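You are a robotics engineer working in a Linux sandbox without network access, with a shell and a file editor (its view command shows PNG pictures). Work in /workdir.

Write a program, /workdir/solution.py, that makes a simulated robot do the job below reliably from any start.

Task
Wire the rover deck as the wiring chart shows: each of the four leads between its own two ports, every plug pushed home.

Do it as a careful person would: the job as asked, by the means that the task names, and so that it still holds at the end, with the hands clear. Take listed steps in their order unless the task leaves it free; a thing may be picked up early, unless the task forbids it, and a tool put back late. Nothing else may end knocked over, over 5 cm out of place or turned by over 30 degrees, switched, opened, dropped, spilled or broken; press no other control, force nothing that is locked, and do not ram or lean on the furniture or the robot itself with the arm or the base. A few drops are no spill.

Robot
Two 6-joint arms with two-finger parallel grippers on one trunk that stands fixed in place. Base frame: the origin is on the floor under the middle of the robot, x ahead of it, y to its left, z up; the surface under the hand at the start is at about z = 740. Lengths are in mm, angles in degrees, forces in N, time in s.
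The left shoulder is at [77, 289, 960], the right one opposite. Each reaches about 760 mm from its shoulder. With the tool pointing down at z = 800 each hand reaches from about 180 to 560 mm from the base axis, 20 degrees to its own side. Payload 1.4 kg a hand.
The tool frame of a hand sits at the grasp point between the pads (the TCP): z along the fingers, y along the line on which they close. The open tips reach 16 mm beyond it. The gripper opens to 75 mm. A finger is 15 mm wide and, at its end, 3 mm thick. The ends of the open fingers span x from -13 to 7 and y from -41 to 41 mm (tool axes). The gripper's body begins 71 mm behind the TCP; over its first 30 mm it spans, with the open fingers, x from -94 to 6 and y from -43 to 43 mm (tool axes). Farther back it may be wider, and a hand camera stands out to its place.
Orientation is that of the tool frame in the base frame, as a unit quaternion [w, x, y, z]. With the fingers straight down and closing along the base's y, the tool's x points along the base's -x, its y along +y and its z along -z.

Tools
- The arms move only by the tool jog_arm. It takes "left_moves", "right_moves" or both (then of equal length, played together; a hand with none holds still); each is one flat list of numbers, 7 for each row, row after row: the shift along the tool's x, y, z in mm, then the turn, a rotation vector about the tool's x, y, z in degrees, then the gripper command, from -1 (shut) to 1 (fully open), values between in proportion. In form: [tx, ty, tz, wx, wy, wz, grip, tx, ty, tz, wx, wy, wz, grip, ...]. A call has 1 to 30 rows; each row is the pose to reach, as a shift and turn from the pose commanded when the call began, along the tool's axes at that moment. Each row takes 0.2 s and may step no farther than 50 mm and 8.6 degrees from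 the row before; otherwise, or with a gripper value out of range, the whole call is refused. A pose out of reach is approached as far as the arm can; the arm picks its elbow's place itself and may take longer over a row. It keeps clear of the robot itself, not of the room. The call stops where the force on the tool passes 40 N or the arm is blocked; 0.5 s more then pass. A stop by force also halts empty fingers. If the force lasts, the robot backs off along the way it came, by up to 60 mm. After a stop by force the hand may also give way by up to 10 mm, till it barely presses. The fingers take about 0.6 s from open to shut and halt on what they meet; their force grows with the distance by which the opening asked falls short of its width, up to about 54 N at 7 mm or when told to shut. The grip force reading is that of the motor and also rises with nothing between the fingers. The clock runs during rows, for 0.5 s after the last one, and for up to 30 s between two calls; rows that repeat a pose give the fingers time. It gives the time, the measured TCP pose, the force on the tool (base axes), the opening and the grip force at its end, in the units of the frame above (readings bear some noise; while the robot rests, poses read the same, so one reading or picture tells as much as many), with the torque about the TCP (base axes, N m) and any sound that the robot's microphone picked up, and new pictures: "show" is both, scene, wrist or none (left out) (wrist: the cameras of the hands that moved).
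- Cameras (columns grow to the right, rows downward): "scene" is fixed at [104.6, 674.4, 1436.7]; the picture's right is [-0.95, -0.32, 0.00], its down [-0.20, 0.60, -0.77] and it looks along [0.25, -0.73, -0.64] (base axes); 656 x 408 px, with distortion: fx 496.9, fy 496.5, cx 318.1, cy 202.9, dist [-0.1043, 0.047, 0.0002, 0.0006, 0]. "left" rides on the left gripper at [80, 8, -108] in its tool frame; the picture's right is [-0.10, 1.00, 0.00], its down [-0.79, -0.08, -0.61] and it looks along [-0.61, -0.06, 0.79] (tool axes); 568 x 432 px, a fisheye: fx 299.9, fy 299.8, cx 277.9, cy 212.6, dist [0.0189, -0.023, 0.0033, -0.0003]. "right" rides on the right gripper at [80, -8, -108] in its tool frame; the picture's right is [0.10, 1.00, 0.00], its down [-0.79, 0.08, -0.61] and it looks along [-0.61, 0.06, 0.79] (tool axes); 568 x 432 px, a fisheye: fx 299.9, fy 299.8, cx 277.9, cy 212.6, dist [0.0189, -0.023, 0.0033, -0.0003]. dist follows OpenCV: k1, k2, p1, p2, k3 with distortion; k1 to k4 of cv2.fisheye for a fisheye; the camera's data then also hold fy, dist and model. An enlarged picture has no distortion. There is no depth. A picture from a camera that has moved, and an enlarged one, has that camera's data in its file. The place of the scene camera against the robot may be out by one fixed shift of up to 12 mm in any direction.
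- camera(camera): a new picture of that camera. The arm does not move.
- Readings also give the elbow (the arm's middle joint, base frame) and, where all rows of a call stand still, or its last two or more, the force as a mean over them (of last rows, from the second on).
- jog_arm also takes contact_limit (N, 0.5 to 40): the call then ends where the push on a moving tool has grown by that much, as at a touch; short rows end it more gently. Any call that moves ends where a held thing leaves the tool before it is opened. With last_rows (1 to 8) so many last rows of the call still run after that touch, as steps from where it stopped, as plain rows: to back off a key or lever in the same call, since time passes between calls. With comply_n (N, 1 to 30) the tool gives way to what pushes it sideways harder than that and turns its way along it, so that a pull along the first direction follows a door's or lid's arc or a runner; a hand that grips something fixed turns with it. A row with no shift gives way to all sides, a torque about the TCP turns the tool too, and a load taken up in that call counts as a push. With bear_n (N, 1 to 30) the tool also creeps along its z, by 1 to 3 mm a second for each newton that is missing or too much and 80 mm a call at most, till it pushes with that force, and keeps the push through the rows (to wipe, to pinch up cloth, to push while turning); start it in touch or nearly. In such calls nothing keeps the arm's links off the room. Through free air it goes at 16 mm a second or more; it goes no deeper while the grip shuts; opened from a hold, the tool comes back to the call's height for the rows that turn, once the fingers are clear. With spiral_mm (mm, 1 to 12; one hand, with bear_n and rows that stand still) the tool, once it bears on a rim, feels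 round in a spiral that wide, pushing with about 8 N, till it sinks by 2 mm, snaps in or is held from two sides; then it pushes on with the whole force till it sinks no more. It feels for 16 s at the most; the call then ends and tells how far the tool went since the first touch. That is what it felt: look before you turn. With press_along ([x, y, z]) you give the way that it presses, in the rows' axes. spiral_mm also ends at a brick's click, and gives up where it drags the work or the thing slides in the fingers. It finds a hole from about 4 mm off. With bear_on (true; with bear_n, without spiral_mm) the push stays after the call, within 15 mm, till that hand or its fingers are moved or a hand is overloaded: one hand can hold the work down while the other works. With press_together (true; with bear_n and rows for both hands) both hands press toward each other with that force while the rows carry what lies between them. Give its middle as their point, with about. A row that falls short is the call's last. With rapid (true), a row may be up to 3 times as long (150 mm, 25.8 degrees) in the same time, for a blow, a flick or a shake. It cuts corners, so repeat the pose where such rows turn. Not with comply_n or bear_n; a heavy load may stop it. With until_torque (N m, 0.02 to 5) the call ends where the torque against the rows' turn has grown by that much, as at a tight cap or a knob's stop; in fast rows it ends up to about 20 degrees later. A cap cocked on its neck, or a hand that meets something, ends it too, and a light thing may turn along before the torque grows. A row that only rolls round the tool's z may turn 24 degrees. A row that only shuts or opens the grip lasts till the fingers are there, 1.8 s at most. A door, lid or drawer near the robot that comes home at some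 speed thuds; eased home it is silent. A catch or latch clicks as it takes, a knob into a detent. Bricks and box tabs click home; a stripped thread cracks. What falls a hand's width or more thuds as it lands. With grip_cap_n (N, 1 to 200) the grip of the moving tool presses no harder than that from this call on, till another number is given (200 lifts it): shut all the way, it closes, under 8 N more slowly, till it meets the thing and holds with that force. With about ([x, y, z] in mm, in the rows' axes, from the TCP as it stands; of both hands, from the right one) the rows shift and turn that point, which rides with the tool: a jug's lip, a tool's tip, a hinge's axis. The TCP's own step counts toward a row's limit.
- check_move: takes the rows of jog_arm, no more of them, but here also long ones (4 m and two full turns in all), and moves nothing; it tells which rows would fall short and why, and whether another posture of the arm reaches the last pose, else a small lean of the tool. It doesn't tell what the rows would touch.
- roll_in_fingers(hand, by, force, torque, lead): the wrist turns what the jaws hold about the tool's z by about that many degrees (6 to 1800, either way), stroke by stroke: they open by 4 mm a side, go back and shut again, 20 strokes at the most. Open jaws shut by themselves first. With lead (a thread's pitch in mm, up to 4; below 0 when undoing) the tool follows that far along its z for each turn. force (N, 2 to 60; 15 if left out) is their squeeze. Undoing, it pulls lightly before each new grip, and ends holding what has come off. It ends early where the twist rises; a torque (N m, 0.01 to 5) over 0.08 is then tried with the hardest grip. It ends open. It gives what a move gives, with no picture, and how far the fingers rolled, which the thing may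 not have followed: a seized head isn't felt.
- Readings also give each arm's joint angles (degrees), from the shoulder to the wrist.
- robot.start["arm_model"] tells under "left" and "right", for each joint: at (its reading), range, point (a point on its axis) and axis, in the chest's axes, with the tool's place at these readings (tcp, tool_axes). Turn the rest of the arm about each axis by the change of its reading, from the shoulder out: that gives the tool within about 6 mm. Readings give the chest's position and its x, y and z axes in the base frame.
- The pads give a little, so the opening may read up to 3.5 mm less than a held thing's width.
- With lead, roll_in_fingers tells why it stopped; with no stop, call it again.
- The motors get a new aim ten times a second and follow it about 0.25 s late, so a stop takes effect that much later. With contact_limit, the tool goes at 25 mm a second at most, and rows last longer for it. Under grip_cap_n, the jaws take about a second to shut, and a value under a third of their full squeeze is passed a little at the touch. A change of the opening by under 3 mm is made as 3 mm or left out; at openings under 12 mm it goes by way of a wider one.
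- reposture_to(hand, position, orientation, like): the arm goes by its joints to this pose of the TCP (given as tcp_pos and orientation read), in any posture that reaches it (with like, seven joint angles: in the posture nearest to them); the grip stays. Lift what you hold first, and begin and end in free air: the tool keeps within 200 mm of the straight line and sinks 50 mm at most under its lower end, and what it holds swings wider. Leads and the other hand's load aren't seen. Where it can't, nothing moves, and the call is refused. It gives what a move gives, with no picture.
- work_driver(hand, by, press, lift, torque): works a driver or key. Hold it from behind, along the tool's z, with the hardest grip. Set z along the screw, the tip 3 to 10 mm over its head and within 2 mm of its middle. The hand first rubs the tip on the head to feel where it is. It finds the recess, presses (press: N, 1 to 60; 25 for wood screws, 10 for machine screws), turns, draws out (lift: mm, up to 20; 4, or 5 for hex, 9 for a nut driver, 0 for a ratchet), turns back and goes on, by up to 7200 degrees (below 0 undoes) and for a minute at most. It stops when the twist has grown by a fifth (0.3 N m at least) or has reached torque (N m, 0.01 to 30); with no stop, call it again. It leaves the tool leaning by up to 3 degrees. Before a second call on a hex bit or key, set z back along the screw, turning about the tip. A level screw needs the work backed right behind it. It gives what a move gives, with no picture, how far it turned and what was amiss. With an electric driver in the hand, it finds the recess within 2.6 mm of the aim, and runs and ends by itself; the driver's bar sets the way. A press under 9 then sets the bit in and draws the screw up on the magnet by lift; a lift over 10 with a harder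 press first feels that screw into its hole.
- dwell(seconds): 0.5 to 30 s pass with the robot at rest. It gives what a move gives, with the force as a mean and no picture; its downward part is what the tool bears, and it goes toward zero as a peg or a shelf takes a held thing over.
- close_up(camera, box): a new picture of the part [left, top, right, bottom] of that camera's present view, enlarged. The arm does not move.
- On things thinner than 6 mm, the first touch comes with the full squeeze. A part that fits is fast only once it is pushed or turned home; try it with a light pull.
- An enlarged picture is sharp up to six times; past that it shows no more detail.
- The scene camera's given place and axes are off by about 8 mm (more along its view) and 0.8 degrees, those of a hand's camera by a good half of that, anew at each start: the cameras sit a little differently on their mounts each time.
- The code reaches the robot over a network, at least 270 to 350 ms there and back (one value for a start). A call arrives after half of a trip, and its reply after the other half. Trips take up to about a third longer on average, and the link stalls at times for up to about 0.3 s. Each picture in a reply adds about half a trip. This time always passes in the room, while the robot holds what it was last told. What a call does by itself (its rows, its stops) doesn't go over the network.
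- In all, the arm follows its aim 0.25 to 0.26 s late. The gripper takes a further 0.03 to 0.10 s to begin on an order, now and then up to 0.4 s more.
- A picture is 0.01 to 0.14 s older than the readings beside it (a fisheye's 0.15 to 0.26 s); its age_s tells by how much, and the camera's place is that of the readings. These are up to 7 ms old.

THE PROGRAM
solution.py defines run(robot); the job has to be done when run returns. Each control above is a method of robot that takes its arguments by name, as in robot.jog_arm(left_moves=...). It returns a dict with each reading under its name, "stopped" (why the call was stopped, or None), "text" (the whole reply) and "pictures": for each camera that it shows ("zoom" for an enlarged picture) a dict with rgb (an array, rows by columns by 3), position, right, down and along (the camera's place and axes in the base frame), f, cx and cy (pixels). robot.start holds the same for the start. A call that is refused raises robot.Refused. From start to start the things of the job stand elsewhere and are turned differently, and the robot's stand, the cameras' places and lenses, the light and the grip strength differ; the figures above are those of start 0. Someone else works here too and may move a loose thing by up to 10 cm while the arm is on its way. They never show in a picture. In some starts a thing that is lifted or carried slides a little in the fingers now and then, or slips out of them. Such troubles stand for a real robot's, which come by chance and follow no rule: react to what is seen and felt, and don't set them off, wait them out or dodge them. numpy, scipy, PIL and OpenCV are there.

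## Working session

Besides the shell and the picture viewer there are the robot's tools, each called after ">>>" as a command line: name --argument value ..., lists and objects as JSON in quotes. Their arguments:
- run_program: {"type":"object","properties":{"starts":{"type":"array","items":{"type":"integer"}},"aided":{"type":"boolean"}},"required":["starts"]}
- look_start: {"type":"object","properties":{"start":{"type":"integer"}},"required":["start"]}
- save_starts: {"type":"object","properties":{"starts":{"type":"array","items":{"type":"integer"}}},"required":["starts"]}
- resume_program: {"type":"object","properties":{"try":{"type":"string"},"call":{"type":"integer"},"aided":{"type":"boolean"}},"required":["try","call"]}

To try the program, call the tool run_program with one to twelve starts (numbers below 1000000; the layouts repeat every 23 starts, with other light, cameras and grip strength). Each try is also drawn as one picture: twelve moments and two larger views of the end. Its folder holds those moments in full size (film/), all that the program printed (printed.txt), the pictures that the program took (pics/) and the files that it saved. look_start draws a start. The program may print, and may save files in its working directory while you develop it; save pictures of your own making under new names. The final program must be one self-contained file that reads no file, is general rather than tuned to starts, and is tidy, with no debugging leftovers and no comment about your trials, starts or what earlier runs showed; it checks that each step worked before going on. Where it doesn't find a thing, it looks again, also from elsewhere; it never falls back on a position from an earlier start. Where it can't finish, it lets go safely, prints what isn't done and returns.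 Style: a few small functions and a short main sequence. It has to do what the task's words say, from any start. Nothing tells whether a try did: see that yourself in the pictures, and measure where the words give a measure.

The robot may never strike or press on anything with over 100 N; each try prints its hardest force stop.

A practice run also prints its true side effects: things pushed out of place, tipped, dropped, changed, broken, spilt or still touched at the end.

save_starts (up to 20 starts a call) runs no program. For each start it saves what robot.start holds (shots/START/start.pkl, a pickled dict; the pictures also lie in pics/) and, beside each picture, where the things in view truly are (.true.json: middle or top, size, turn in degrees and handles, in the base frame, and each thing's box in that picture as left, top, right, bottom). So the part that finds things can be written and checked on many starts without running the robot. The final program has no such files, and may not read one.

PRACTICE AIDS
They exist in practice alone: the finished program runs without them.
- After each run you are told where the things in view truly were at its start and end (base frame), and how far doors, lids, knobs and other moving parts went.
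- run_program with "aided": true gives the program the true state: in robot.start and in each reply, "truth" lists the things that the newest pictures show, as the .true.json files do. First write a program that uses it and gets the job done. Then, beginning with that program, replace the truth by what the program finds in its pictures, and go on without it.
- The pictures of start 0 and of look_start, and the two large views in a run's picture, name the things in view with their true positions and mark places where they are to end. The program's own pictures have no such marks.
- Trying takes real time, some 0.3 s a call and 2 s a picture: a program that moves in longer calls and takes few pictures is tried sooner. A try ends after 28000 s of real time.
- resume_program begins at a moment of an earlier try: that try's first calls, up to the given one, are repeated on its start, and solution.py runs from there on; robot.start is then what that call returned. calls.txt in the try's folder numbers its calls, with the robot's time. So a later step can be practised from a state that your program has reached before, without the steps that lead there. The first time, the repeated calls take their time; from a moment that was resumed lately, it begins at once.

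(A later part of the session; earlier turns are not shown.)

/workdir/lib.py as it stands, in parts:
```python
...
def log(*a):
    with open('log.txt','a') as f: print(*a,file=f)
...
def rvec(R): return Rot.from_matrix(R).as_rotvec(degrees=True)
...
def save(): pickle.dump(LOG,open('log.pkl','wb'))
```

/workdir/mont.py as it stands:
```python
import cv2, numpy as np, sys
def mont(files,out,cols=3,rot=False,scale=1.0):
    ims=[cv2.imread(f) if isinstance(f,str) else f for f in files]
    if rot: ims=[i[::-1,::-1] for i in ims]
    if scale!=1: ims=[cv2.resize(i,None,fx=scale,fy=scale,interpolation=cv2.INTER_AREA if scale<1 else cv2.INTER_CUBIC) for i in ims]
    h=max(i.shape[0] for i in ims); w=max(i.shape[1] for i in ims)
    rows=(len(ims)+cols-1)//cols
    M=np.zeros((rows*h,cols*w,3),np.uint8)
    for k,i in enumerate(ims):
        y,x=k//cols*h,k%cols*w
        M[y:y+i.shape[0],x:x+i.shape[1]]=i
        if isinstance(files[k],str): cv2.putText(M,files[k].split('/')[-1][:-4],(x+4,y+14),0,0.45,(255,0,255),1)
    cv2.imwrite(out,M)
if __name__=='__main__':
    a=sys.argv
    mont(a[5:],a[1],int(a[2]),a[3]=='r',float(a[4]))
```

```bash
cd /workdir; D=$(ls -d runs/* | tail -1); grep push $D/log.txt | cut -c1-190; python3 mont.py v/a.png 5 r 0.65 $(ls $D/pics/*_zoom.png | sed -n '1p;4p;7p;10p;13p;18p;21p;24p;27p;30p;16p;17p;35p;40p;43p')
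```

```text
75 push l cmd [465.  60. 780.] err [-1.4 -0.9  2.5] rot [ 0.14 -0.13  0.29] dq [ 0.33 -0.41  0.01  0.54  0.51  0.45] None F [-3.5, 0.3, 1.9] w 0.0 35.6 107.4
77 push l cmd [473.  60. 780.] err [-9.4 -0.3  2.5] rot [ 0.84  1.1  -0.3 ] dq [ 0.77 -1.08  0.52  2.09  0.29  0.39] None F [-8.0, 2.0, 4.4] w 0.0 35.1 109.5
79 push l cmd [481.  60. 780.] err [-17.5   0.7   2.7] rot [ 1.72  2.44 -0.71] dq [ 1.21 -1.7   0.84  4.01  0.27  0.44] None F [-11.3, 3.7, 6.2] w 0.0 35.4 111.6
81 push l cmd [489.  60. 780.] err [-25.4   1.2   2.7] rot [ 2.24  3.75 -1.14] dq [ 1.57 -2.31  1.32  5.55 -0.02  0.56] None F [-13.2, 3.6, 9.4] w 0.0 35.4 113.6
83 push l cmd [497.  60. 780.] err [-33.3   2.1   2.9] rot [ 2.84  5.41 -1.77] dq [ 1.8  -2.85  1.5   7.56 -0.59  0.42] None F [-15.7, 3.2, 10.4] w 0.0 35.1 115.6
85 push l cmd [505.  60. 780.] err [-41.5   2.6   2.8] rot [ 3.51  7.22 -2.26] dq [ 2.09 -3.19  1.43  9.86 -1.05  0.46] None F [-17.9, 3.8, 12.4] w 0.0 35.0 117.6
87 push l cmd [513.  60. 780.] err [-49.9   3.3   3.3] rot [ 4.1   8.64 -2.54] dq [ 2.45 -3.77  1.86 11.59 -1.21  0.65] None F [-19.9, 4.1, 14.8] w 0.0 35.6 119.7
```

View /workdir/v/a.png

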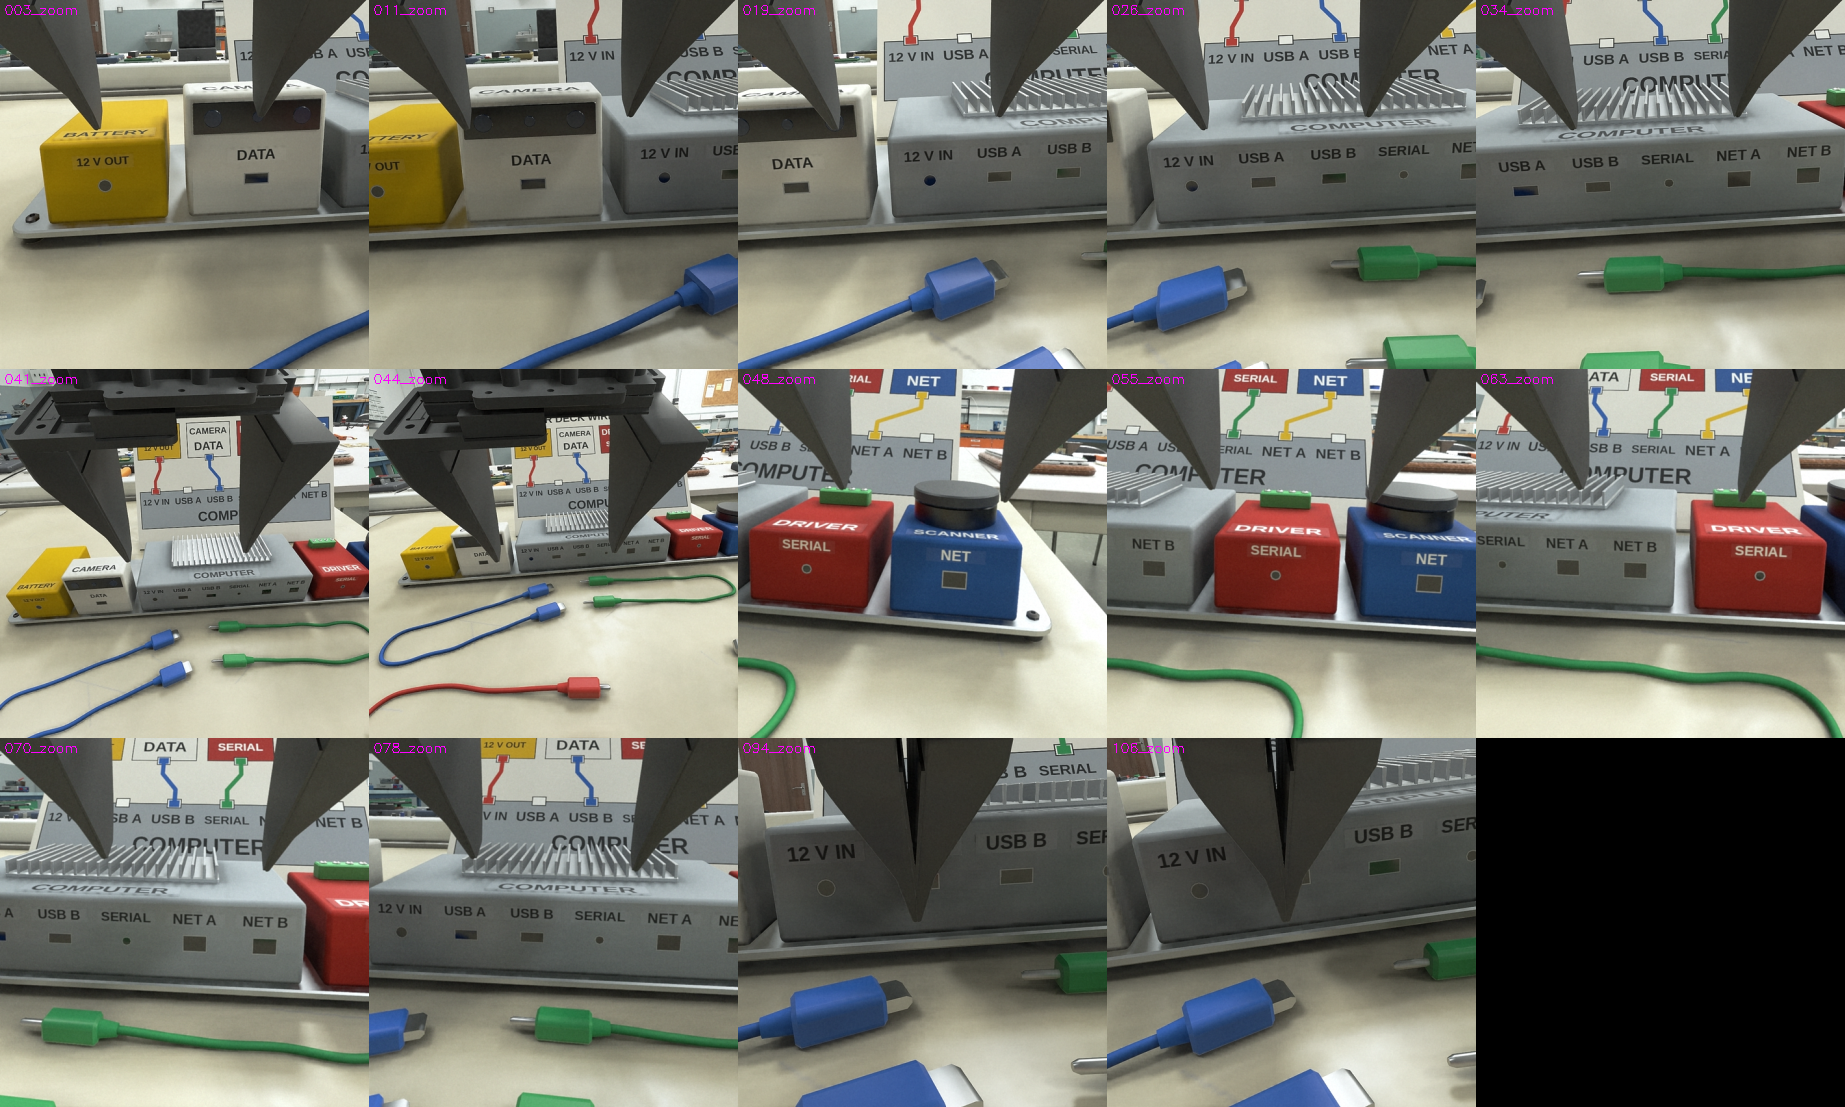

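```bash
cd /workdir; python3 -c "import PIL; print(PIL.__version__)"; cat > dev.py <<'EOF'
from lib import *
import glob
def zooms(run,tag=None):
    L=pickle.load(open(glob.glob(f'runs/{run}*')[0]+'/log.pkl','rb'))
    return [r for r in L if 'zoom' in r.get('pictures',{}) and (tag is None or r['tag']==tag)]
def Rc(p): return np.array([p['right'],p['down'],p['along']]).T
def Kc(p): return np.array([[p['f'],0,p['cx']],[0,p['f'],p['cy']],[0,0,1]])
EOF
python3 -c "
from dev import *
Z=zooms('005','cal')
for i,r in enumerate(Z):
    p=r['pictures']['zoom']; print(i,r['side'],p['position'],p['f'],p['cx'],p['cy'],p['rgb'].shape)
    if i>3: break
from mont import mont
ims=[]
for i in (0,6,12,17,23,26):
    im=Z[i]['pictures']['zoom']['rgb'][::-1,::-1,::-1].copy()[130:430]
    for x in range(0,568,50): cv2.line(im,(x,0),(x,6),(255,0,255)); cv2.putText(im,str(x),(x,16),0,0.35,(255,0,255))
    for y in range(20,300,50): cv2.line(im,(0,y),(6,y),(255,0,255)); cv2.putText(im,str(y+130),(6,y),0,0.35,(255,0,255))
    ims.append(im)
mont(ims,'v/a.png',3)
"
```

```text
12.3.0
0 left [320.  225.9 862.3] 467.6 278.6 423.4 (568, 568, 3)
1 left [324.7 275.9 915.1] 549.7 278.5 363.0 (568, 568, 3)
2 left [319.4 187.2 904. ] 549.7 278.5 363.0 (568, 568, 3)
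3 left [321.5 165.7 862.1] 467.6 278.6 423.4 (568, 568, 3)
4 left [324.5 215.4 914.4] 549.7 278.5 363.0 (568, 568, 3)
```

View /workdir/v/a.png

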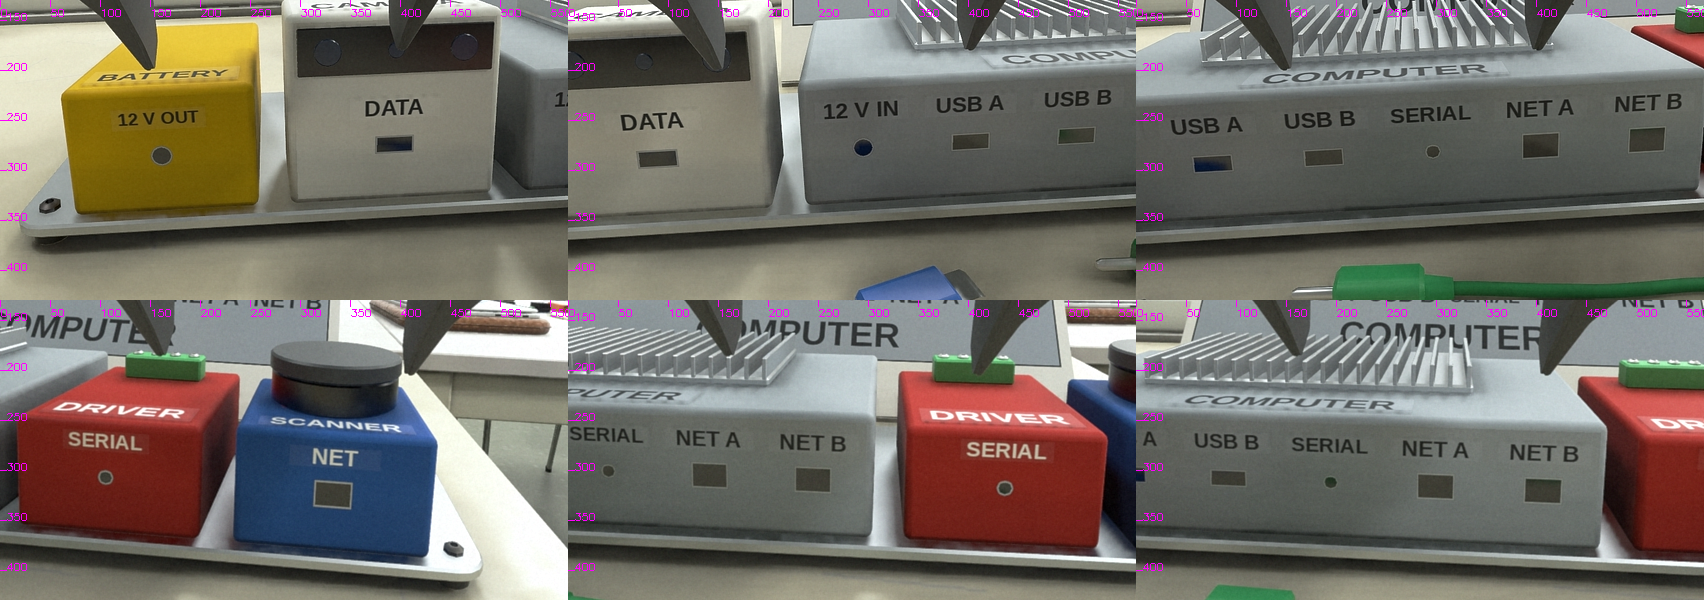

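```bash
cd /workdir; cat > cal0.py <<'EOF'
from dev import *
from scipy.optimize import least_squares
Z=zooms('005','cal')
obs={0:{0:((162,286),(158,248)),1:((394,274),(394,237))},
6:{1:((90,288),(84,251)),2:((295,278),(292,239)),3:((403,272),(402,234)),4:((509,265),(509,229))},
12:{3:((77,294),(70,257)),4:((188,287),(183,251)),5:((297,281),(294,245)),6:((404,276),(403,238)),7:((511,270),(512,233))},
17:{8:((105,307),(105,271)),9:((333,324),(335,287))},
23:{5:((41,301),(38,266)),6:((141,305),(140,269)),7:((245,310),(245,274)),8:((437,318),(438,281))},
26:{4:((92,308),(90,271)),5:((195,312),(193,276)),6:((299,317),(299,280)),7:((407,321),(408,284))}}
for i,o in obs.items():
    p=Z[i]['pictures']['zoom']
    for k,uv in o.items():
        out=[]
        for u,v in uv:
            d=Rc(p)@np.linalg.solve(Kc(p),[567-u,567-v,1]); out.append(p['position']+d*(485-p['position'][0])/d[0])
        print(i,k,*out)
EOF
python3 cal0.py
```

```text
0 0 [485.   266.25 783.2 ] [485.   266.16 798.12]
0 1 [485.   178.72 780.04] [485.   178.43 794.95]
6 1 [485.   173.82 783.36] [485.   174.12 797.81]
6 2 [485.    98.27 780.77] [485.    98.56 796.32]
6 3 [485.    56.9  779.66] [485.    57.08 794.96]
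6 4 [485.    15.22 778.99] [485.    15.62 793.67]
12 3 [485.    57.2  782.34] [485.    57.89 796.9 ]
12 4 [485.    16.67 781.91] [485.    17.29 796.22]
12 5 [485.   -24.18 781.12] [485.   -23.68 795.58]
12 6 [485.   -65.36 779.96] [485.   -65.02 795.38]
12 7 [ 485.   -107.67  779.19] [ 485.   -107.47  794.36]
17 8 [ 485.   -169.79  762.29] [ 485.   -169.92  777.49]
17 9 [ 485.   -259.6   764.52] [ 485.   -259.21  779.66]
23 5 [485.   -21.79 762.  ] [485.   -21.25 776.7 ]
23 6 [485.   -62.07 763.7 ] [485.   -61.78 778.65]
23 7 [ 485.   -102.86  765.06] [ 485.   -102.37  779.83]
23 8 [ 485.   -175.31  767.99] [ 485.   -174.14  782.78]
26 4 [485.    16.82 764.02] [485.    17.19 779.41]
26 5 [485.   -23.95 765.78] [485.   -23.   780.52]
26 6 [485.   -63.94 767.12] [485.   -63.19 782.09]
26 7 [ 485.   -104.25  768.94] [ 485.  -103.3  783.7]
```

```bash
cd /workdir; cat > font.py <<'EOF'
import numpy as np, cv2
STROKES = {
    " ": (28, ""),
    "1": (56, "12 52 29 65 30 69 30 5|11 5 48 5"),
    "2": (56, "11 52 16 61 28 64 40 61 44 50 39 39 14 17 10 5 47 5"),
    "A": (72, "8 -2 36 70 64 -2|18 23 54 23"),
    "B": (72, "42 36 53 41 56 50 54 59 44 64 14 64 14 5 44 5 56 10 60 20 56 31 42 36 14 36"),
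    "D": (72, "14 64 38 64 53 57 61 43 61 26 53 12 38 5 14 5 14 64"),
    "E": (67, "56 64 14 64 14 5 58 5|14 35 53 35"),
    "I": (28, "14 0 14 69"),
    "L": (61, "14 69 14 5 53 5"),
    "N": (72, "13 0 13 69 59 0 59 69"),
    "O": (78, "39 64 55 59 65 46 65 23 55 9 39 4 23 9 12 23 12 46 23 59 39 64"),
    "R": (72, "14 0 14 64 44 64 55 58 59 48 55 37 44 32 14 32|43 32 63 -2"),
    "S": (67, "53 54 48 62 33 65 18 61 13 50 19 40 48 31 56 20 50 8 33 4 16 8 10 17"),
    "T": (61, "6 64 55 64|30 64 30 0"),
    "U": (72, "13 69 13 24 18 11 28 5 44 5 54 11 59 24 59 69"),
    "V": (67, "7 71 33 0 59 71"),
}
KERN={"AT":-7,"TA":-7," A":-4}
def lettering(text, height, ppm, size):
    """text centred in a size=(w,h) px picture"""
    ink=np.zeros((700,2400),np.uint8)
    xs=np.cumsum([0]+[STROKES[c][0]+KERN.get(text[i:i+2],0) for i,c in enumerate(text)])
    for c,x in zip(text,xs-xs[-1]/2):
        for s in filter(None,STROKES[c][1].split('|')):
            p=np.array(s.split(),float).reshape(-1,2)
            cv2.polylines(ink,[np.int32((p+[x,-34.5])*[4,-4]+[1200,350])],False,255,52)
    ink[:350-139]=0; ink[350+139:]=0
    k=height*ppm/276
    ink=cv2.GaussianBlur(ink.astype(np.float32)/255,(0,0),0.6/k)
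    M=np.array([[k,0,(size[0]-1)/2-1200*k],[0,k,(size[1]-1)/2-350*k]])
    return cv2.warpAffine(ink,M,size)
EOF
cat > cal1.py <<'EOF'
from dev import *
from font import *
from scipy.optimize import least_squares
from mont import mont
exec(open('cal0.py').read().split('for i,o in obs')[0])
names=["12 V OUT","DATA","12 V IN","USB A","USB B","SERIAL","NET A","NET B","SERIAL","NET"]
Y=np.array([260,175,100,60,20,-20,-60,-100,-170,-256.])
H=np.array([5,5.6,5.6,5.6,5.6,5.2,5.6,5.6,5.2,5.6])
pose={}
for i,o in obs.items():
    p=Z[i]['pictures']['zoom']
    R0=Rc(p); t0=p['position']-[478,0,740]
    P=np.array([[0,Y[k],30+h] for k in o for h in (0,14.5)]); U=567-np.array([uv for k in o for uv in o[k]],float)
    def res(x):
        c=(P-t0-x[3:])@(rv(x[:3])@R0); return np.r_[(c[:,:2]/c[:,2:]*p['f']+[p['cx'],p['cy']]-U).ravel(),x[:3]*0.5,x[3:]*.05]
    s=least_squares(res,np.zeros(6)); print(i,s.x,np.abs(s.fun).max()); pose[i]=(rv(s.x[:3])@R0,t0+s.x[3:])
def rect(p,R,t,c,ppm,size):
    A=np.array([[0,0,c[0]],[-1/ppm,0,c[1]+(size[0]-1)/2/ppm],[0,-1/ppm,c[2]+(size[1]-1)/2/ppm]]); A[:,2]-=t
    return cv2.warpPerspective(p['rgb'],Kc(p)@R.T@A,size,flags=cv2.INTER_CUBIC|cv2.WARP_INVERSE_MAP)
ims=[]
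for i,k in ((0,0),(0,1),(6,2),(12,3),(12,4),(26,5),(26,6),(26,7),(23,8),(17,9)):
    im=rect(Z[i]['pictures']['zoom'],*pose[i],[0,Y[k],44.5],8,(352,112)); g=im.astype(np.float32).mean(2)*(1 if k>7 else -1)
    best=[]
    for h in np.arange(4,7,0.05):
        m=cv2.matchTemplate(g,lettering(names[k],h,8,(320,80)),cv2.TM_CCOEFF_NORMED); best.append((m.max(),h,cv2.minMaxLoc(m)[3]))
    b=max(best); print(names[k],b)
    T=np.zeros((112,352),np.float32); T[b[2][1]:b[2][1]+80,b[2][0]:b[2][0]+320]=lettering(names[k],b[1],8,(320,80))
    o=im.copy(); cs,_=cv2.findContours((T>0.5).astype(np.uint8),cv2.RETR_LIST,cv2.CHAIN_APPROX_NONE); cv2.drawContours(o,cs,-1,(0,255,0))
    ims+=[o[...,::-1]]
mont(ims,'v/a.png',4,scale=1.3)
pickle.dump(pose,open('pose0.pkl','wb'))
EOF
python3 cal1.py
```

```text
0 [ -1.54   0.46   1.07  -1.51  -6.28 -12.84] 0.770125409611267
6 [ -0.77  -0.48   1.68  -4.35  -2.31 -14.22] 0.9069027377093448
12 [ -0.15   1.03   1.7   -1.17  -1.01 -10.37] 1.1382435339191375
17 [ 1.02 -0.56 -0.65 -2.03  3.35  0.69] 0.5121440689501238
23 [ 2.63 -0.42  0.83 -3.19 -2.97  0.17] 1.31714995194559
26 [ 2.08 -1.12 -0.18 -7.63  1.05 -1.35] 1.0401514268921432
12 V OUT (np.float32(0.89637834), np.float64(4.449999999999998), (15, 15))
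DATA (np.float32(0.94398266), np.float64(5.749999999999994), (15, 16))
12 V IN (np.float32(0.9481438), np.float64(5.699999999999994), (15, 15))
USB A (np.float32(0.9512836), np.float64(5.749999999999994), (14, 11))
USB B (np.float32(0.954747), np.float64(5.699999999999994), (16, 12))
SERIAL (np.float32(0.9366233), np.float64(5.499999999999995), (15, 13))
NET A (np.float32(0.9094294), np.float64(5.899999999999993), (14, 12))
NET B (np.float32(0.9318712), np.float64(5.849999999999993), (14, 11))
SERIAL (np.float32(0.93938935), np.float64(5.349999999999995), (14, 14))
NET (np.float32(0.9435752), np.float64(5.849999999999993), (14, 15))
```

View /workdir/v/a.png

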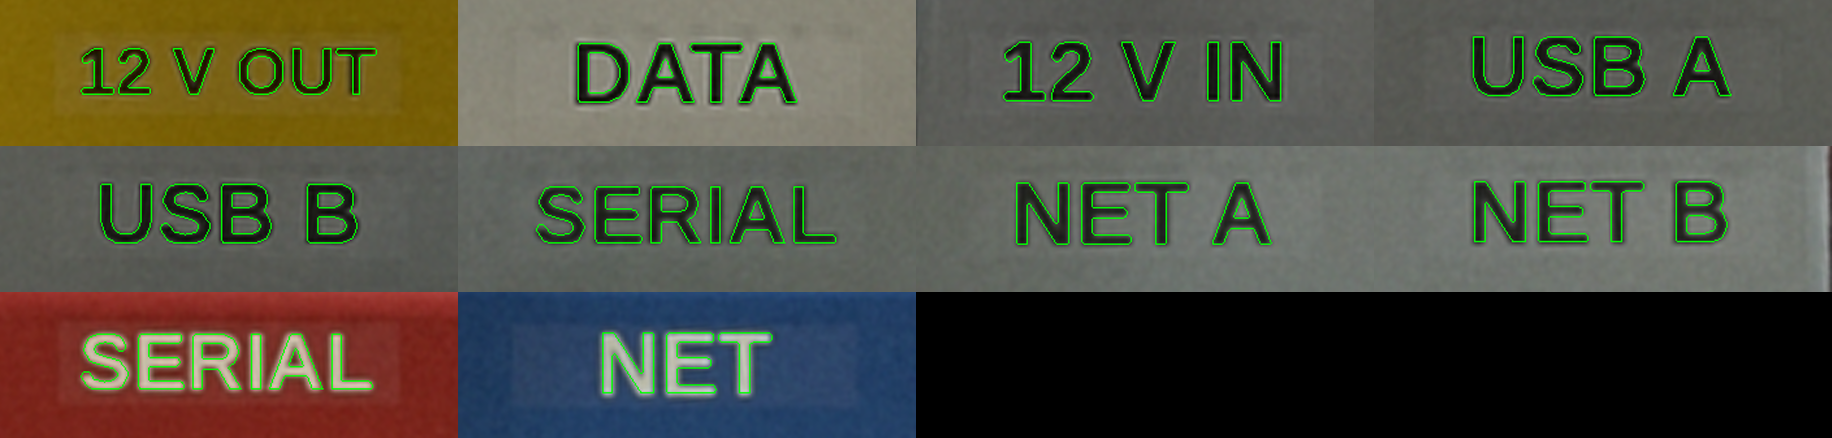

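```bash
cd /workdir; cat > cal2.py <<'EOF'
from dev import *
from font import *
from scipy.optimize import least_squares
from mont import mont
names=["12 V OUT","DATA","12 V IN","USB A","USB B","SERIAL","NET A","NET B","SERIAL","NET"]
HOLE=[(6.6,0),(13.4,5.8),(6.6,0),(13.4,5.8),(13.4,5.8),(4.4,0),(13,9),(13,9),(4.4,0),(13,9)]
S=np.array([[0,y,30,0,14.6,h,1] for y,h in zip([260,175,100,60,20,-20,-60,-100,-170,-256.],[4.45,5.75,5.7,5.7,5.7,5.4,5.7,5.7,5.4,5.75])])
PPM=6
def rect(p,R,t,c,ppm,size):
    A=np.array([[0,0,c[0]],[-1/ppm,0,c[1]+(size[0]-1)/2/ppm],[0,-1/ppm,c[2]+(size[1]-1)/2/ppm]]); A[:,2]-=t
    return cv2.warpPerspective(p['g'],Kc(p)@R.T@A,size,flags=cv2.INTER_CUBIC|cv2.WARP_INVERSE_MAP)
def proj(p,R,t,P):
    c=(P-t)@R; return c[...,:2]/c[...,2:]*p['f']+[p['cx'],p['cy']]
def peak(m):
    _,v,_,(x,y)=cv2.minMaxLoc(m)
    if not(0<x<m.shape[1]-1 and 0<y<m.shape[0]-1): return 0,np.zeros(2)
    f=lambda a,b,c:(a-c)/(2*(a-2*b+c))
    return v,np.array([x+f(*m[y,x-1:x+2]),y+f(*m[y-1:y+2,x])])-(np.array(m.shape[::-1])-1)/2
def offs(k):
    t=names[k]; xs=np.cumsum([0]+[STROKES[c][0]+KERN.get(t[i:i+2],0) for i,c in enumerate(t)]); xs=xs-xs[-1]/2
    return (xs[1:]+xs[:-1])/2/69
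def point(S,k,j):
    s=S[k]
    return s[:3] if j==-1 else s[:3]+[0,s[3]-(offs(k)[j]*s[5]*s[6] if j>=0 else 0),s[4]]
def outline(w,h):
    y,x=np.abs(np.mgrid[-40:41,-54:55])/PPM
    d=np.maximum(x-w/2,y-h/2) if h else np.hypot(x,y)-w/2
    T=np.exp(-d**2/(2*0.4**2)).astype(np.float32); a=int(54-(w/2+1.5)*PPM); b=int(40-((h or w)/2+1.5)*PPM)
    return T[b:-b,a:-a]
TM={}
for k in range(10):
    T=lettering(names[k],S[k,5],PPM,(241,51)); TM[k,-2]=T[:,20:-20]; TM[k,-1]=outline(*HOLE[k])
    for j,c in enumerate(names[k]):
        if c!=' ': TM[k,j]=cv2.getRectSubPix(T,(31,51),(120+offs(k)[j]*S[k,5]*PPM,25))
def measure(p,R,t,fine,m):
    out=[]
    for (k,j),T in TM.items():
        if (j==-2)==fine: continue
        P=point(S,k,j); u=proj(p,R,t,P)
        if u.min()<15 or u.max()>553: continue
        g=rect(p,R,t,P,PPM,(T.shape[1]+2*m*PPM,T.shape[0]+2*m*PPM))
        if j==-1: g=np.hypot(cv2.Sobel(g,-1,1,0),cv2.Sobel(g,-1,0,1))
        elif k<8: g=-g
        v,d=peak(cv2.matchTemplate(g,T,cv2.TM_CCOEFF_NORMED))
        if v>(0.8 if j>=0 else 0.6): out.append((k,j,proj(p,R,t,P-[0,*d/PPM]),v))
    return out
def solve(p,R,t,ob,w):
    P=np.array([point(S,k,j) for k,j,_,_ in ob]); U=np.array([o[2] for o in ob]); c=P.mean(0)
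    def res(x): return np.r_[(proj(p,rv(x[:3])@R,c+rv(x[:3])@(t-c)+x[3:],P)-U).ravel(),x[:3]*w,x[3:]*w*.1]
    s=least_squares(res,np.zeros(6),loss='soft_l1'); x=s.x
    return rv(x[:3])@R,c+rv(x[:3])@(t-c)+x[3:],np.sqrt(np.mean(s.fun[:-6]**2))
def track(r):
    p=r['pictures']['zoom']; p['g']=p['rgb'].astype(np.float32).mean(2)
    R,t=Rc(p),p['position']-[480,0,740]
    if r['side']=='left': R=rv([-1,0,1.5])@R; t=t+[0,-3,-12]
    else: R=rv([2,0,0])@R
    for fine,m,w in ((False,14,1),(False,4,1),(True,2,.1),(True,1,.03)):
        ob=measure(p,R,t,fine,m)
        if not ob: return None
        R,t,e=solve(p,R,t,ob,w)
    return p,R,t,ob,e
if __name__=='__main__':
  Z=zooms('005','cal')
  for it in range(3):
    V=[v for v in map(track,Z) if v and len(v[3])>9 and v[4]<1.5]
    print(len(V),[ (len(v[3]),round(v[4],2)) for v in V])
    OF={(k,j):(offs(k)[j] if j>=0 else 0) for k,j in TM}
    KJ=[(np.array([o[0] for o in v[3]]),np.array([o[1]>=0 for o in v[3]]),np.array([OF[o[:2]] for o in v[3]]),np.array([o[2] for o in v[3]])) for v in V]
    def res(x):
        s=S.copy(); d=x[:60].reshape(10,6); s[:,[0,1,2,3,4,6]]+=d
        out=[s[2:8,0]*30,(s[2:8,2]-30)*30,(s[[2,7],1]-[100,-100])*100,d.ravel()*.01,s[[0,1,8,9],0]*(0 if it<2 else 100),(s[:,2]-30)*(0 if it<2 else 100)]
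        for (p,R,t,ob,e),y,(k,l,o,U) in zip(V,x[60:].reshape(-1,6),KJ):
            P=s[k,:3]+l[:,None]*np.c_[0*o,s[k,3]-o*s[k,5]*s[k,6],s[k,4]]
            out.append((proj(p,rv(y[:3])@R,t+y[3:],P)-U).ravel())
        return np.concatenate(out)
    s=least_squares(res,np.zeros(60+6*len(V)),loss='soft_l1',f_scale=0.3,max_nfev=25); S[:,[0,1,2,3,4,6]]+=s.x[:60].reshape(10,6); print(S,np.std(s.fun))
  np.save('S.npy',S)
  for r in Z:
    v=track(r)
    if v: print(r['side'],np.array(r['last'][r['side']+'_joint angles']),rvec(v[1]@Rc(v[0]).T),v[2]+[480,0,740]-v[0]['position'],len(v[3]),round(v[4],2))
EOF
time python3 cal2.py
```

```text
34 [(12, np.float64(0.19)), (21, np.float64(0.35)), (12, np.float64(0.19)), (16, np.float64(0.4)), (22, np.float64(0.25)), (18, np.float64(0.42)), (21, np.float64(0.27)), (28, np.float64(0.23)), (17, np.float64(0.27)), (24, np.float64(0.36)), (30, np.float64(0.28)), (25, np.float64(0.36)), (27, np.float64(0.41)), (28, np.float64(0.38)), (28, np.float64(0.4)), (36, np.float64(0.37)), (34, np.float64(0.21)), (10, np.float64(0.14)), (19, np.float64(0.26)), (10, np.float64(0.19)), (15, np.float64(0.2)), (23, np.float64(0.27)), (13, np.float64(0.27)), (23, np.float64(0.37)), (32, np.float64(0.36)), (17, np.float64(0.39)), (23, np.float64(0.39)), (32, np.float64(0.34)), (25, np.float64(0.38)), (29, np.float64(0.38)), (31, np.float64(0.38)), (27, np.float64(0.37)), (28, np.float64(0.27)), (28, np.float64(0.25))]
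[[  -0.08  262.4    30.15    0.04   14.84    4.45    1.02]
 [  -0.01  175.11   30.03    0.31   14.77    5.75    1.02]
 [  -0.    100.     30.      0.3    14.79    5.7     1.  ]
 [   0.     59.9    30.      0.33   14.8     5.7     1.  ]
 [   0.     19.88   30.      0.17   14.78    5.7     1.  ]
 [  -0.    -20.1    30.      0.35   14.66    5.4     1.02]
 [   0.    -60.05   30.      0.27   14.68    5.7     1.04]
 [  -0.   -100.     30.      0.11   14.64    5.7     1.03]
 [   0.04 -171.86   29.91    0.34   14.64    5.4     1.02]
 [   0.12 -259.6    29.82    0.07   14.64    5.75    1.03]] 0.10808132674146317
34 [(12, np.float64(0.11)), (21, np.float64(0.09)), (12, np.float64(0.12)), (16, np.float64(0.11)), (22, np.float64(0.09)), (18, np.float64(0.1)), (21, np.float64(0.09)), (28, np.float64(0.08)), (17, np.float64(0.09)), (24, np.float64(0.1)), (30, np.float64(0.1)), (25, np.float64(0.1)), (27, np.float64(0.13)), (28, np.float64(0.12)), (28, np.float64(0.12)), (40, np.float64(0.07)), (37, np.float64(0.05)), (10, np.float64(0.13)), (19, np.float64(0.1)), (10, np.float64(0.15)), (15, np.float64(0.14)), (23, np.float64(0.12)), (13, np.float64(0.15)), (23, np.float64(0.15)), (32, np.float64(0.12)), (17, np.float64(0.15)), (22, np.float64(0.14)), (32, np.float64(0.12)), (25, np.float64(0.14)), (29, np.float64(0.11)), (31, np.float64(0.12)), (27, np.float64(0.12)), (28, np.float64(0.06)), (29, np.float64(0.06))]
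[[  -0.15  262.48   30.21    0.04   14.82    4.45    1.02]
 [  -0.02  175.14   30.04    0.31   14.78    5.75    1.03]
 [  -0.    100.     30.      0.29   14.8     5.7     1.  ]
 [   0.     59.89   30.      0.32   14.8     5.7     1.  ]
 [   0.     19.86   30.      0.16   14.78    5.7     1.  ]
 [  -0.    -20.12   30.      0.35   14.65    5.4     1.02]
 [   0.    -60.06   30.      0.26   14.68    5.7     1.03]
 [  -0.   -100.     30.      0.11   14.64    5.7     1.03]
 [   0.03 -171.82   29.91    0.34   14.63    5.4     1.02]
 [   0.13 -259.49   29.82    0.09   14.65    5.75    1.03]] 0.10698199422405032
34 [(12, np.float64(0.11)), (21, np.float64(0.09)), (12, np.float64(0.12)), (16, np.float64(0.11)), (22, np.float64(0.09)), (18, np.float64(0.1)), (21, np.float64(0.09)), (28, np.float64(0.08)), (17, np.float64(0.09)), (24, np.float64(0.1)), (30, np.float64(0.1)), (25, np.float64(0.1)), (27, np.float64(0.13)), (28, np.float64(0.12)), (28, np.float64(0.12)), (40, np.float64(0.07)), (37, np.float64(0.05)), (10, np.float64(0.13)), (19, np.float64(0.1)), (10, np.float64(0.15)), (15, np.float64(0.14)), (23, np.float64(0.12)), (13, np.float64(0.14)), (23, np.float64(0.15)), (32, np.float64(0.12)), (17, np.float64(0.15)), (22, np.float64(0.14)), (32, np.float64(0.12)), (25, np.float64(0.14)), (29, np.float64(0.11)), (31, np.float64(0.12)), (27, np.float64(0.12)), (28, np.float64(0.06)), (29, np.float64(0.06))]
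[[   0.    262.56   30.      0.03   14.88    4.45    1.02]
 [  -0.    175.13   30.      0.31   14.78    5.75    1.03]
 [  -0.    100.     30.      0.3    14.79    5.7     1.  ]
 [   0.     59.9    30.      0.32   14.8     5.7     1.  ]
 [   0.     19.88   30.      0.17   14.78    5.7     1.  ]
 [  -0.    -20.1    30.      0.35   14.66    5.4     1.02]
 [   0.    -60.05   30.      0.27   14.68    5.7     1.03]
 [  -0.   -100.     30.      0.12   14.65    5.7     1.03]
 [  -0.   -171.82   30.      0.34   14.6     5.4     1.02]
 [  -0.   -259.44   30.      0.09   14.62    5.75    1.03]] 0.10750831981338449
left [ 14.5  14.8   0.  131.5  -7.9  99.6  11.3] [-1.54  0.99  1.22] [-2.91 -5.32 -9.43] 12 0.12
left [ 11.3  16.7   0.  116.5  21.7  84.6 -12.2] [-1.16  1.25  1.86] [-6.94 -3.19 -7.47] 21 0.09
left [ 15.6  17.4   0.  116.8  20.3 106.7  31.5] [-1.18  0.6   1.89] [-0.26 -4.58 -7.42] 12 0.13
left [ 24.1  18.7   0.  125.5  -4.  106.4  19.3] [-1.18  0.9   1.52] [-1.78 -2.4  -9.87] 16 0.12
left [ 20.6  19.7   0.  112.5  22.   88.3  -3.7] [-0.79  1.34  1.8 ] [-6.36 -2.43 -7.3 ] 22 0.09
left [ 24.3  21.9   0.  109.9  25.1 110.1  40.1] [-0.8   0.53  1.91] [ 0.19 -3.83 -8.29] 18 0.11
left [ 32.5  23.8   0.  117.6   1.  111.2  26.1] [-0.82  0.98  1.48] [-0.77 -1.52 -9.96] 21 0.09
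left [ 28.9  24.6   0.  105.2  24.1  92.    3.7] [-0.45  1.37  1.79] [-5.43 -1.46 -7.35] 28 0.08
left [ 32.2  28.1   0.  100.3  31.5 112.8  48. ] [-0.48  0.58  1.92] [ 0.96 -2.77 -8.37] 17 0.09
left [ 39.7  30.4   0.  106.6   7.9 115.3  32.6] [-0.59  1.01  1.47] [  0.1   -0.78 -10.41] 24 0.1
left [36.  31.   0.  95.2 28.1 95.1 10.3] [-0.11  1.3   1.79] [-5.54 -1.01 -8.02] 30 0.1
left [ 39.   35.8   0.   87.3  39.7 115.1  55. ] [-0.18  0.61  1.95] [ 2.17 -2.12 -8.95] 25 0.1
left [ 45.6  38.1   0.   92.7  16.5 118.3  38.1] [-0.29  0.99  1.54] [  0.91  -0.28 -10.7 ] 27 0.13
left [42.3 39.1  0.  82.  34.  97.6 16. ] [0.17 1.36 1.79] [-4.37 -0.6  -8.51] 28 0.12
left [ 44.7  45.8   0.   70.2  49.3 116.6  61. ] [0.07 0.66 2.  ] [ 3.19 -1.82 -9.92] 28 0.12
left [ 40.   23.3   0.   83.7  57.1 103.2  38.4] [0.2  0.74 2.  ] [-3.5  -4.71 -8.8 ] 40 0.07
left [ 51.6   8.3   0.  115.9  37.1 112.5  47.5] [0.24 0.57 1.99] [ -1.42  -1.93 -11.08] 37 0.05
right [ 10.4  13.8   0.  133.2  -9.1  96.5   7.7] [ 1.13 -3.44 -0.35] [-7.36 -1.   -5.94] 10 0.13
right [  8.   16.2   0.  117.4  22.   83.4 -15.3] [ 0.65 -3.19 -0.5 ] [-7.14 -1.04 -7.05] 19 0.1
right [ 12.4  16.4   0.  118.3  18.9 105.   28.5] [ 0.97 -3.62 -0.52] [-7.55  0.56 -7.14] 10 0.15
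right [ 20.8  17.2   0.  128.3  -5.9 104.2  16.6] [ 1.48 -3.52 -0.56] [-7.8   0.26 -6.48] 15 0.14
right [ 17.7  18.3   0.  114.7  21.4  87.6  -6.3] [ 1.05 -3.11 -0.52] [-7.97 -0.11 -7.07] 23 0.12
right [ 21.5  20.5   0.  112.5  23.3 108.7  37.5] [ 1.35 -3.69 -0.47] [-8.15  1.2  -7.34] 13 0.14
right [ 29.9  22.1   0.  120.9  -1.4 109.2  24. ] [ 1.91 -3.24 -0.47] [-8.24  1.31 -6.56] 23 0.15
right [ 26.3  22.9   0.  108.2  23.   91.1   1.5] [ 1.46 -3.11 -0.47] [-8.8   0.66 -8.  ] 32 0.12
right [ 29.6  25.7   0.  104.   29.  111.8  45.4] [ 1.62 -3.57 -0.54] [-8.64  2.14 -7.71] 17 0.15
right [ 37.2  27.9   0.  110.8   5.  113.5  30.1] [ 2.13 -3.1  -0.43] [-8.68  1.8  -7.22] 22 0.14
right [33.8 28.6  0.  99.3 26.2 94.3  8.2] [ 1.73 -2.99 -0.49] [-10.05   1.39  -8.31] 32 0.12
right [ 36.8  33.    0.   92.3  36.7 114.1  52.7] [ 1.87 -3.3  -0.53] [-8.99  3.46 -7.73] 25 0.14
right [ 43.8  35.    0.   98.3  13.2 117.2  36.1] [ 2.31 -2.87 -0.48] [-9.38  2.69 -7.93] 29 0.11
right [40.2 36.4  0.  86.7 32.1 96.7 14. ] [ 1.97 -2.81 -0.44] [-10.77   1.64  -9.03] 31 0.12
right [ 42.6  42.    0.   76.9  45.4 115.6  58.8] [ 2.05 -3.18 -0.5 ] [-9.59  3.86 -8.31] 27 0.12
right [ 39.8  23.1   0.   84.   57.5 103.3  38.2] [ 1.91 -3.3  -0.41] [-12.01   4.02 -10.33] 28 0.06
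right [ 51.9   8.2   0.  115.7  37.1 112.6  47.7] [ 2.53 -2.77 -0.42] [-10.58   3.15  -9.21] 29 0.06
real	0m22.852s
user	0m27.252s
sys	0m0.205s
```

```bash
cd /workdir; cat > cal3.py <<'EOF'
import cal2
from cal2 import *
cal2.S[:]=np.load('S.npy')
st=pickle.load(open('shots/0/start.pkl','rb')); K=Kin(st,'left')
for run,tag in (('004','hyst'),('005','push')):
  for r in zooms(run,tag):
    v=track(r); l=r['last']; q=np.array(l['left_joint angles'])[[0,1,3,4,5,6]]
    if v:
        p=v[0]; dR=v[1]@Rc(p).T; tcp=np.array(l['left_tcp_pos']); true=v[2]+[480,0,740]+dR@(tcp-p['position'])
        qc,_=K.ik(l['cmd'][1],l['cmd'][2],q); J=K.fk(q)[2]
        tau=np.degrees(J[:3]).T@np.array(l['left_contact_force'])/1000+J[3:].T@np.array(l['left_moment'])
        print(l['cmd'][1],'rd',tcp,'dR',rvec(dR),'dtcp',true-tcp,len(v[3]),*(('tau',tau,'dq',q-qc) if tag=='push' else (q,)))
EOF
python3 cal3.py
```

```text
[430.  60. 822.] rd [431.6  57.6 826.8] dR [-0.38  1.07  1.85] dtcp [ -1.56   2.12 -10.74] 14 [ 36.4  31.1 102.7  21.2 106.9  32.7]
[430.  60. 824.] rd [431.6  57.8 826.9] dR [-0.38  1.05  1.83] dtcp [ -1.64   2.   -10.92] 14 [ 36.4  31.1 102.7  21.2 106.9  32.7]
[430.  60. 826.] rd [431.5  57.7 826.9] dR [-0.38  1.06  1.83] dtcp [ -1.58   2.03 -10.99] 14 [ 36.4  31.1 102.7  21.2 106.9  32.7]
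[430.  60. 828.] rd [431.1  58.3 827. ] dR [-0.36  1.08  1.85] dtcp [ -1.79   2.07 -11.08] 14 [ 36.4  31.  102.7  21.4 106.9  32.7]
[430.  60. 830.] rd [430.2  59.1 826.7] dR [-0.37  1.    1.88] dtcp [ -1.96   1.77 -11.12] 15 [ 36.4  31.  102.6  21.8 106.9  32.6]
[430.  60. 832.] rd [430.   58.9 826.9] dR [-0.36  1.01  1.89] dtcp [ -1.81   1.94 -11.26] 15 [ 36.4  31.  102.6  21.8 106.9  32.7]
[430.  60. 830.] rd [430.2  59.1 826.8] dR [-0.38  1.05  1.86] dtcp [ -2.01   1.73 -11.13] 15 [ 36.4  31.  102.6  21.8 106.9  32.6]
[430.  60. 828.] rd [430.2  59.3 826.7] dR [-0.37  1.04  1.84] dtcp [ -2.02   1.64 -11.06] 15 [ 36.4  31.  102.7  21.8 106.9  32.6]
[430.  60. 826.] rd [429.2  59.5 825.8] dR [-0.37  1.    1.84] dtcp [ -2.     1.74 -10.95] 15 [ 36.4  31.  102.9  21.6 106.9  32.7]
[430.  60. 824.] rd [429.4  59.4 825.3] dR [-0.37  0.97  1.88] dtcp [ -1.88   1.94 -10.88] 15 [ 36.4  31.  103.   21.4 107.   32.7]
[430.  60. 822.] rd [430.6  58.8 825.6] dR [-0.35  1.04  1.87] dtcp [ -1.87   1.74 -10.86] 15 [ 36.4  31.  103.1  21.  107.   32.7]
[430.  60. 820.] rd [430.5  58.6 825.3] dR [-0.34  1.01  1.9 ] dtcp [ -1.78   1.81 -10.76] 15 [ 36.4  31.1 103.1  20.8 107.   32.7]
[430.  60. 818.] rd [431.9  58.1 825.3] dR [-0.4   1.06  1.75] dtcp [ -1.95   1.55 -10.7 ] 14 [ 36.4  31.1 103.2  20.4 107.   32.6]
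[430.  60. 816.] rd [431.5  58.  824. ] dR [-0.42  1.06  1.78] dtcp [ -1.88   1.75 -10.77] 14 [ 36.4  31.1 103.5  20.  107.   32.7]
[430.  60. 820.] rd [431.6  58.2 824.1] dR [-0.42  1.07  1.76] dtcp [ -2.     1.55 -11.04] 14 [ 36.4  31.1 103.5  20.  107.   32.6]
[430.  72. 820.] rd [427.6  70.1 816.2] dR [-0.39  1.15  1.64] dtcp [ -3.15  -0.06 -11.06] 12 [ 35.5  31.  105.3  19.4 106.9  31.9]
[430.  60. 820.] rd [429.4  62.3 820.1] dR [-0.39  1.11  1.9 ] dtcp [ -1.54   2.24 -10.9 ] 14 [ 36.2  31.1 104.4  19.4 107.   32.1]
[430.  56. 820.] rd [431.9  56.3 824.1] dR [-0.37  1.06  1.86] dtcp [ -1.55   2.3  -10.83] 14 [ 36.6  31.3 103.3  19.9 107.   32.4]
[430.  60. 820.] rd [432.1  57.2 824.2] dR [-0.37  1.07  1.74] dtcp [ -2.04   1.27 -10.9 ] 14 [ 36.5  31.3 103.3  19.9 107.   32.4]
[442.  60. 820.] rd [441.2  57.9 824.4] dR [-0.44  1.08  1.54] dtcp [ -2.65   0.13 -10.68] 13 [ 35.7  32.3 101.6  20.1 106.9  32.1]
[430.  60. 820.] rd [430.6  60.9 816.2] dR [-0.3   1.16  1.99] dtcp [ -1.58   2.48 -11.34] 13 [ 36.2  32.3 103.3  20.1 107.   32.2]
[426.  60. 820.] rd [426.4  60.9 814.1] dR [-0.29  1.23  1.99] dtcp [ -1.5    2.3  -11.11] 13 [ 36.5  32.2 103.9  20.1 107.   32.4]
[430.  60. 820.] rd [426.9  61.8 813.9] dR [-0.3   1.22  1.91] dtcp [ -1.93   1.58 -10.93] 13 [ 36.4  32.2 103.9  20.1 107.   32.3]
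[465.  60. 780.] rd [463.6  59.1 782.5] dR [-0.65  1.02  1.32] dtcp [ -1.68   0.48 -12.08] 13 tau [ 0.67 -0.38  0.56  0.4  -0.11  0.04] dq [ 0.29 -0.35 -0.02  0.67  0.55  0.49]
[473.  60. 780.] rd [463.6  59.7 782.5] dR [-0.64  1.25  1.27] dtcp [ -2.34  -0.04 -11.62] 13 tau [ 1.05 -0.87  1.44  1.   -0.03 -0.01] dq [ 0.74 -1.08  0.58  2.02  0.32  0.36]
[481.  60. 780.] rd [463.5  60.7 782.7] dR [-0.61  1.32  1.27] dtcp [ -2.8   -0.35 -11.47] 13 tau [ 1.14 -1.1   2.26  1.61  0.05 -0.05] dq [ 1.16 -1.64  0.82  4.13  0.17  0.52]
[489.  60. 780.] rd [463.6  61.2 782.7] dR [-0.62  1.32  1.27] dtcp [ -3.7   -0.7  -11.02] 13 tau [ 1.6  -2.36  1.83  1.64  0.04 -0.02] dq [ 1.57 -2.31  1.32  5.61  0.02  0.45]
[497.  60. 780.] rd [463.7  62.1 782.9] dR [-0.61  1.1   1.26] dtcp [ -4.21  -0.9  -10.88] 13 tau [ 2.37 -2.55  2.18  1.99 -0.15 -0.03] dq [ 1.86 -2.91  1.58  7.54 -0.54  0.47]
[505.  60. 780.] rd [463.5  62.6 782.8] dR [-0.59  1.15  1.3 ] dtcp [ -4.92  -1.11 -10.27] 13 tau [ 2.65 -3.12  2.39  2.39 -0.17 -0.06] dq [ 2.13 -3.34  1.59  9.82 -0.92  0.47]
[513.  60. 780.] rd [463.1  63.3 783.3] dR [-0.57  1.22  1.3 ] dtcp [ -5.25  -1.41 -10.01] 13 tau [ 2.98 -3.96  2.33  2.67 -0.23 -0.03] dq [ 2.38 -3.79  1.87 11.56 -1.3   0.65]
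[440.  60. 790.] rd [438.6  62.  782.2] dR [-0.52  1.    1.43] dtcp [ -0.57   2.89 -12.9 ] 14 tau [-0.14  0.06 -0.91 -0.58 -0.06  0.03] dq [-0.26  1.19 -0.47  0.42 -0.55 -0.55]
```

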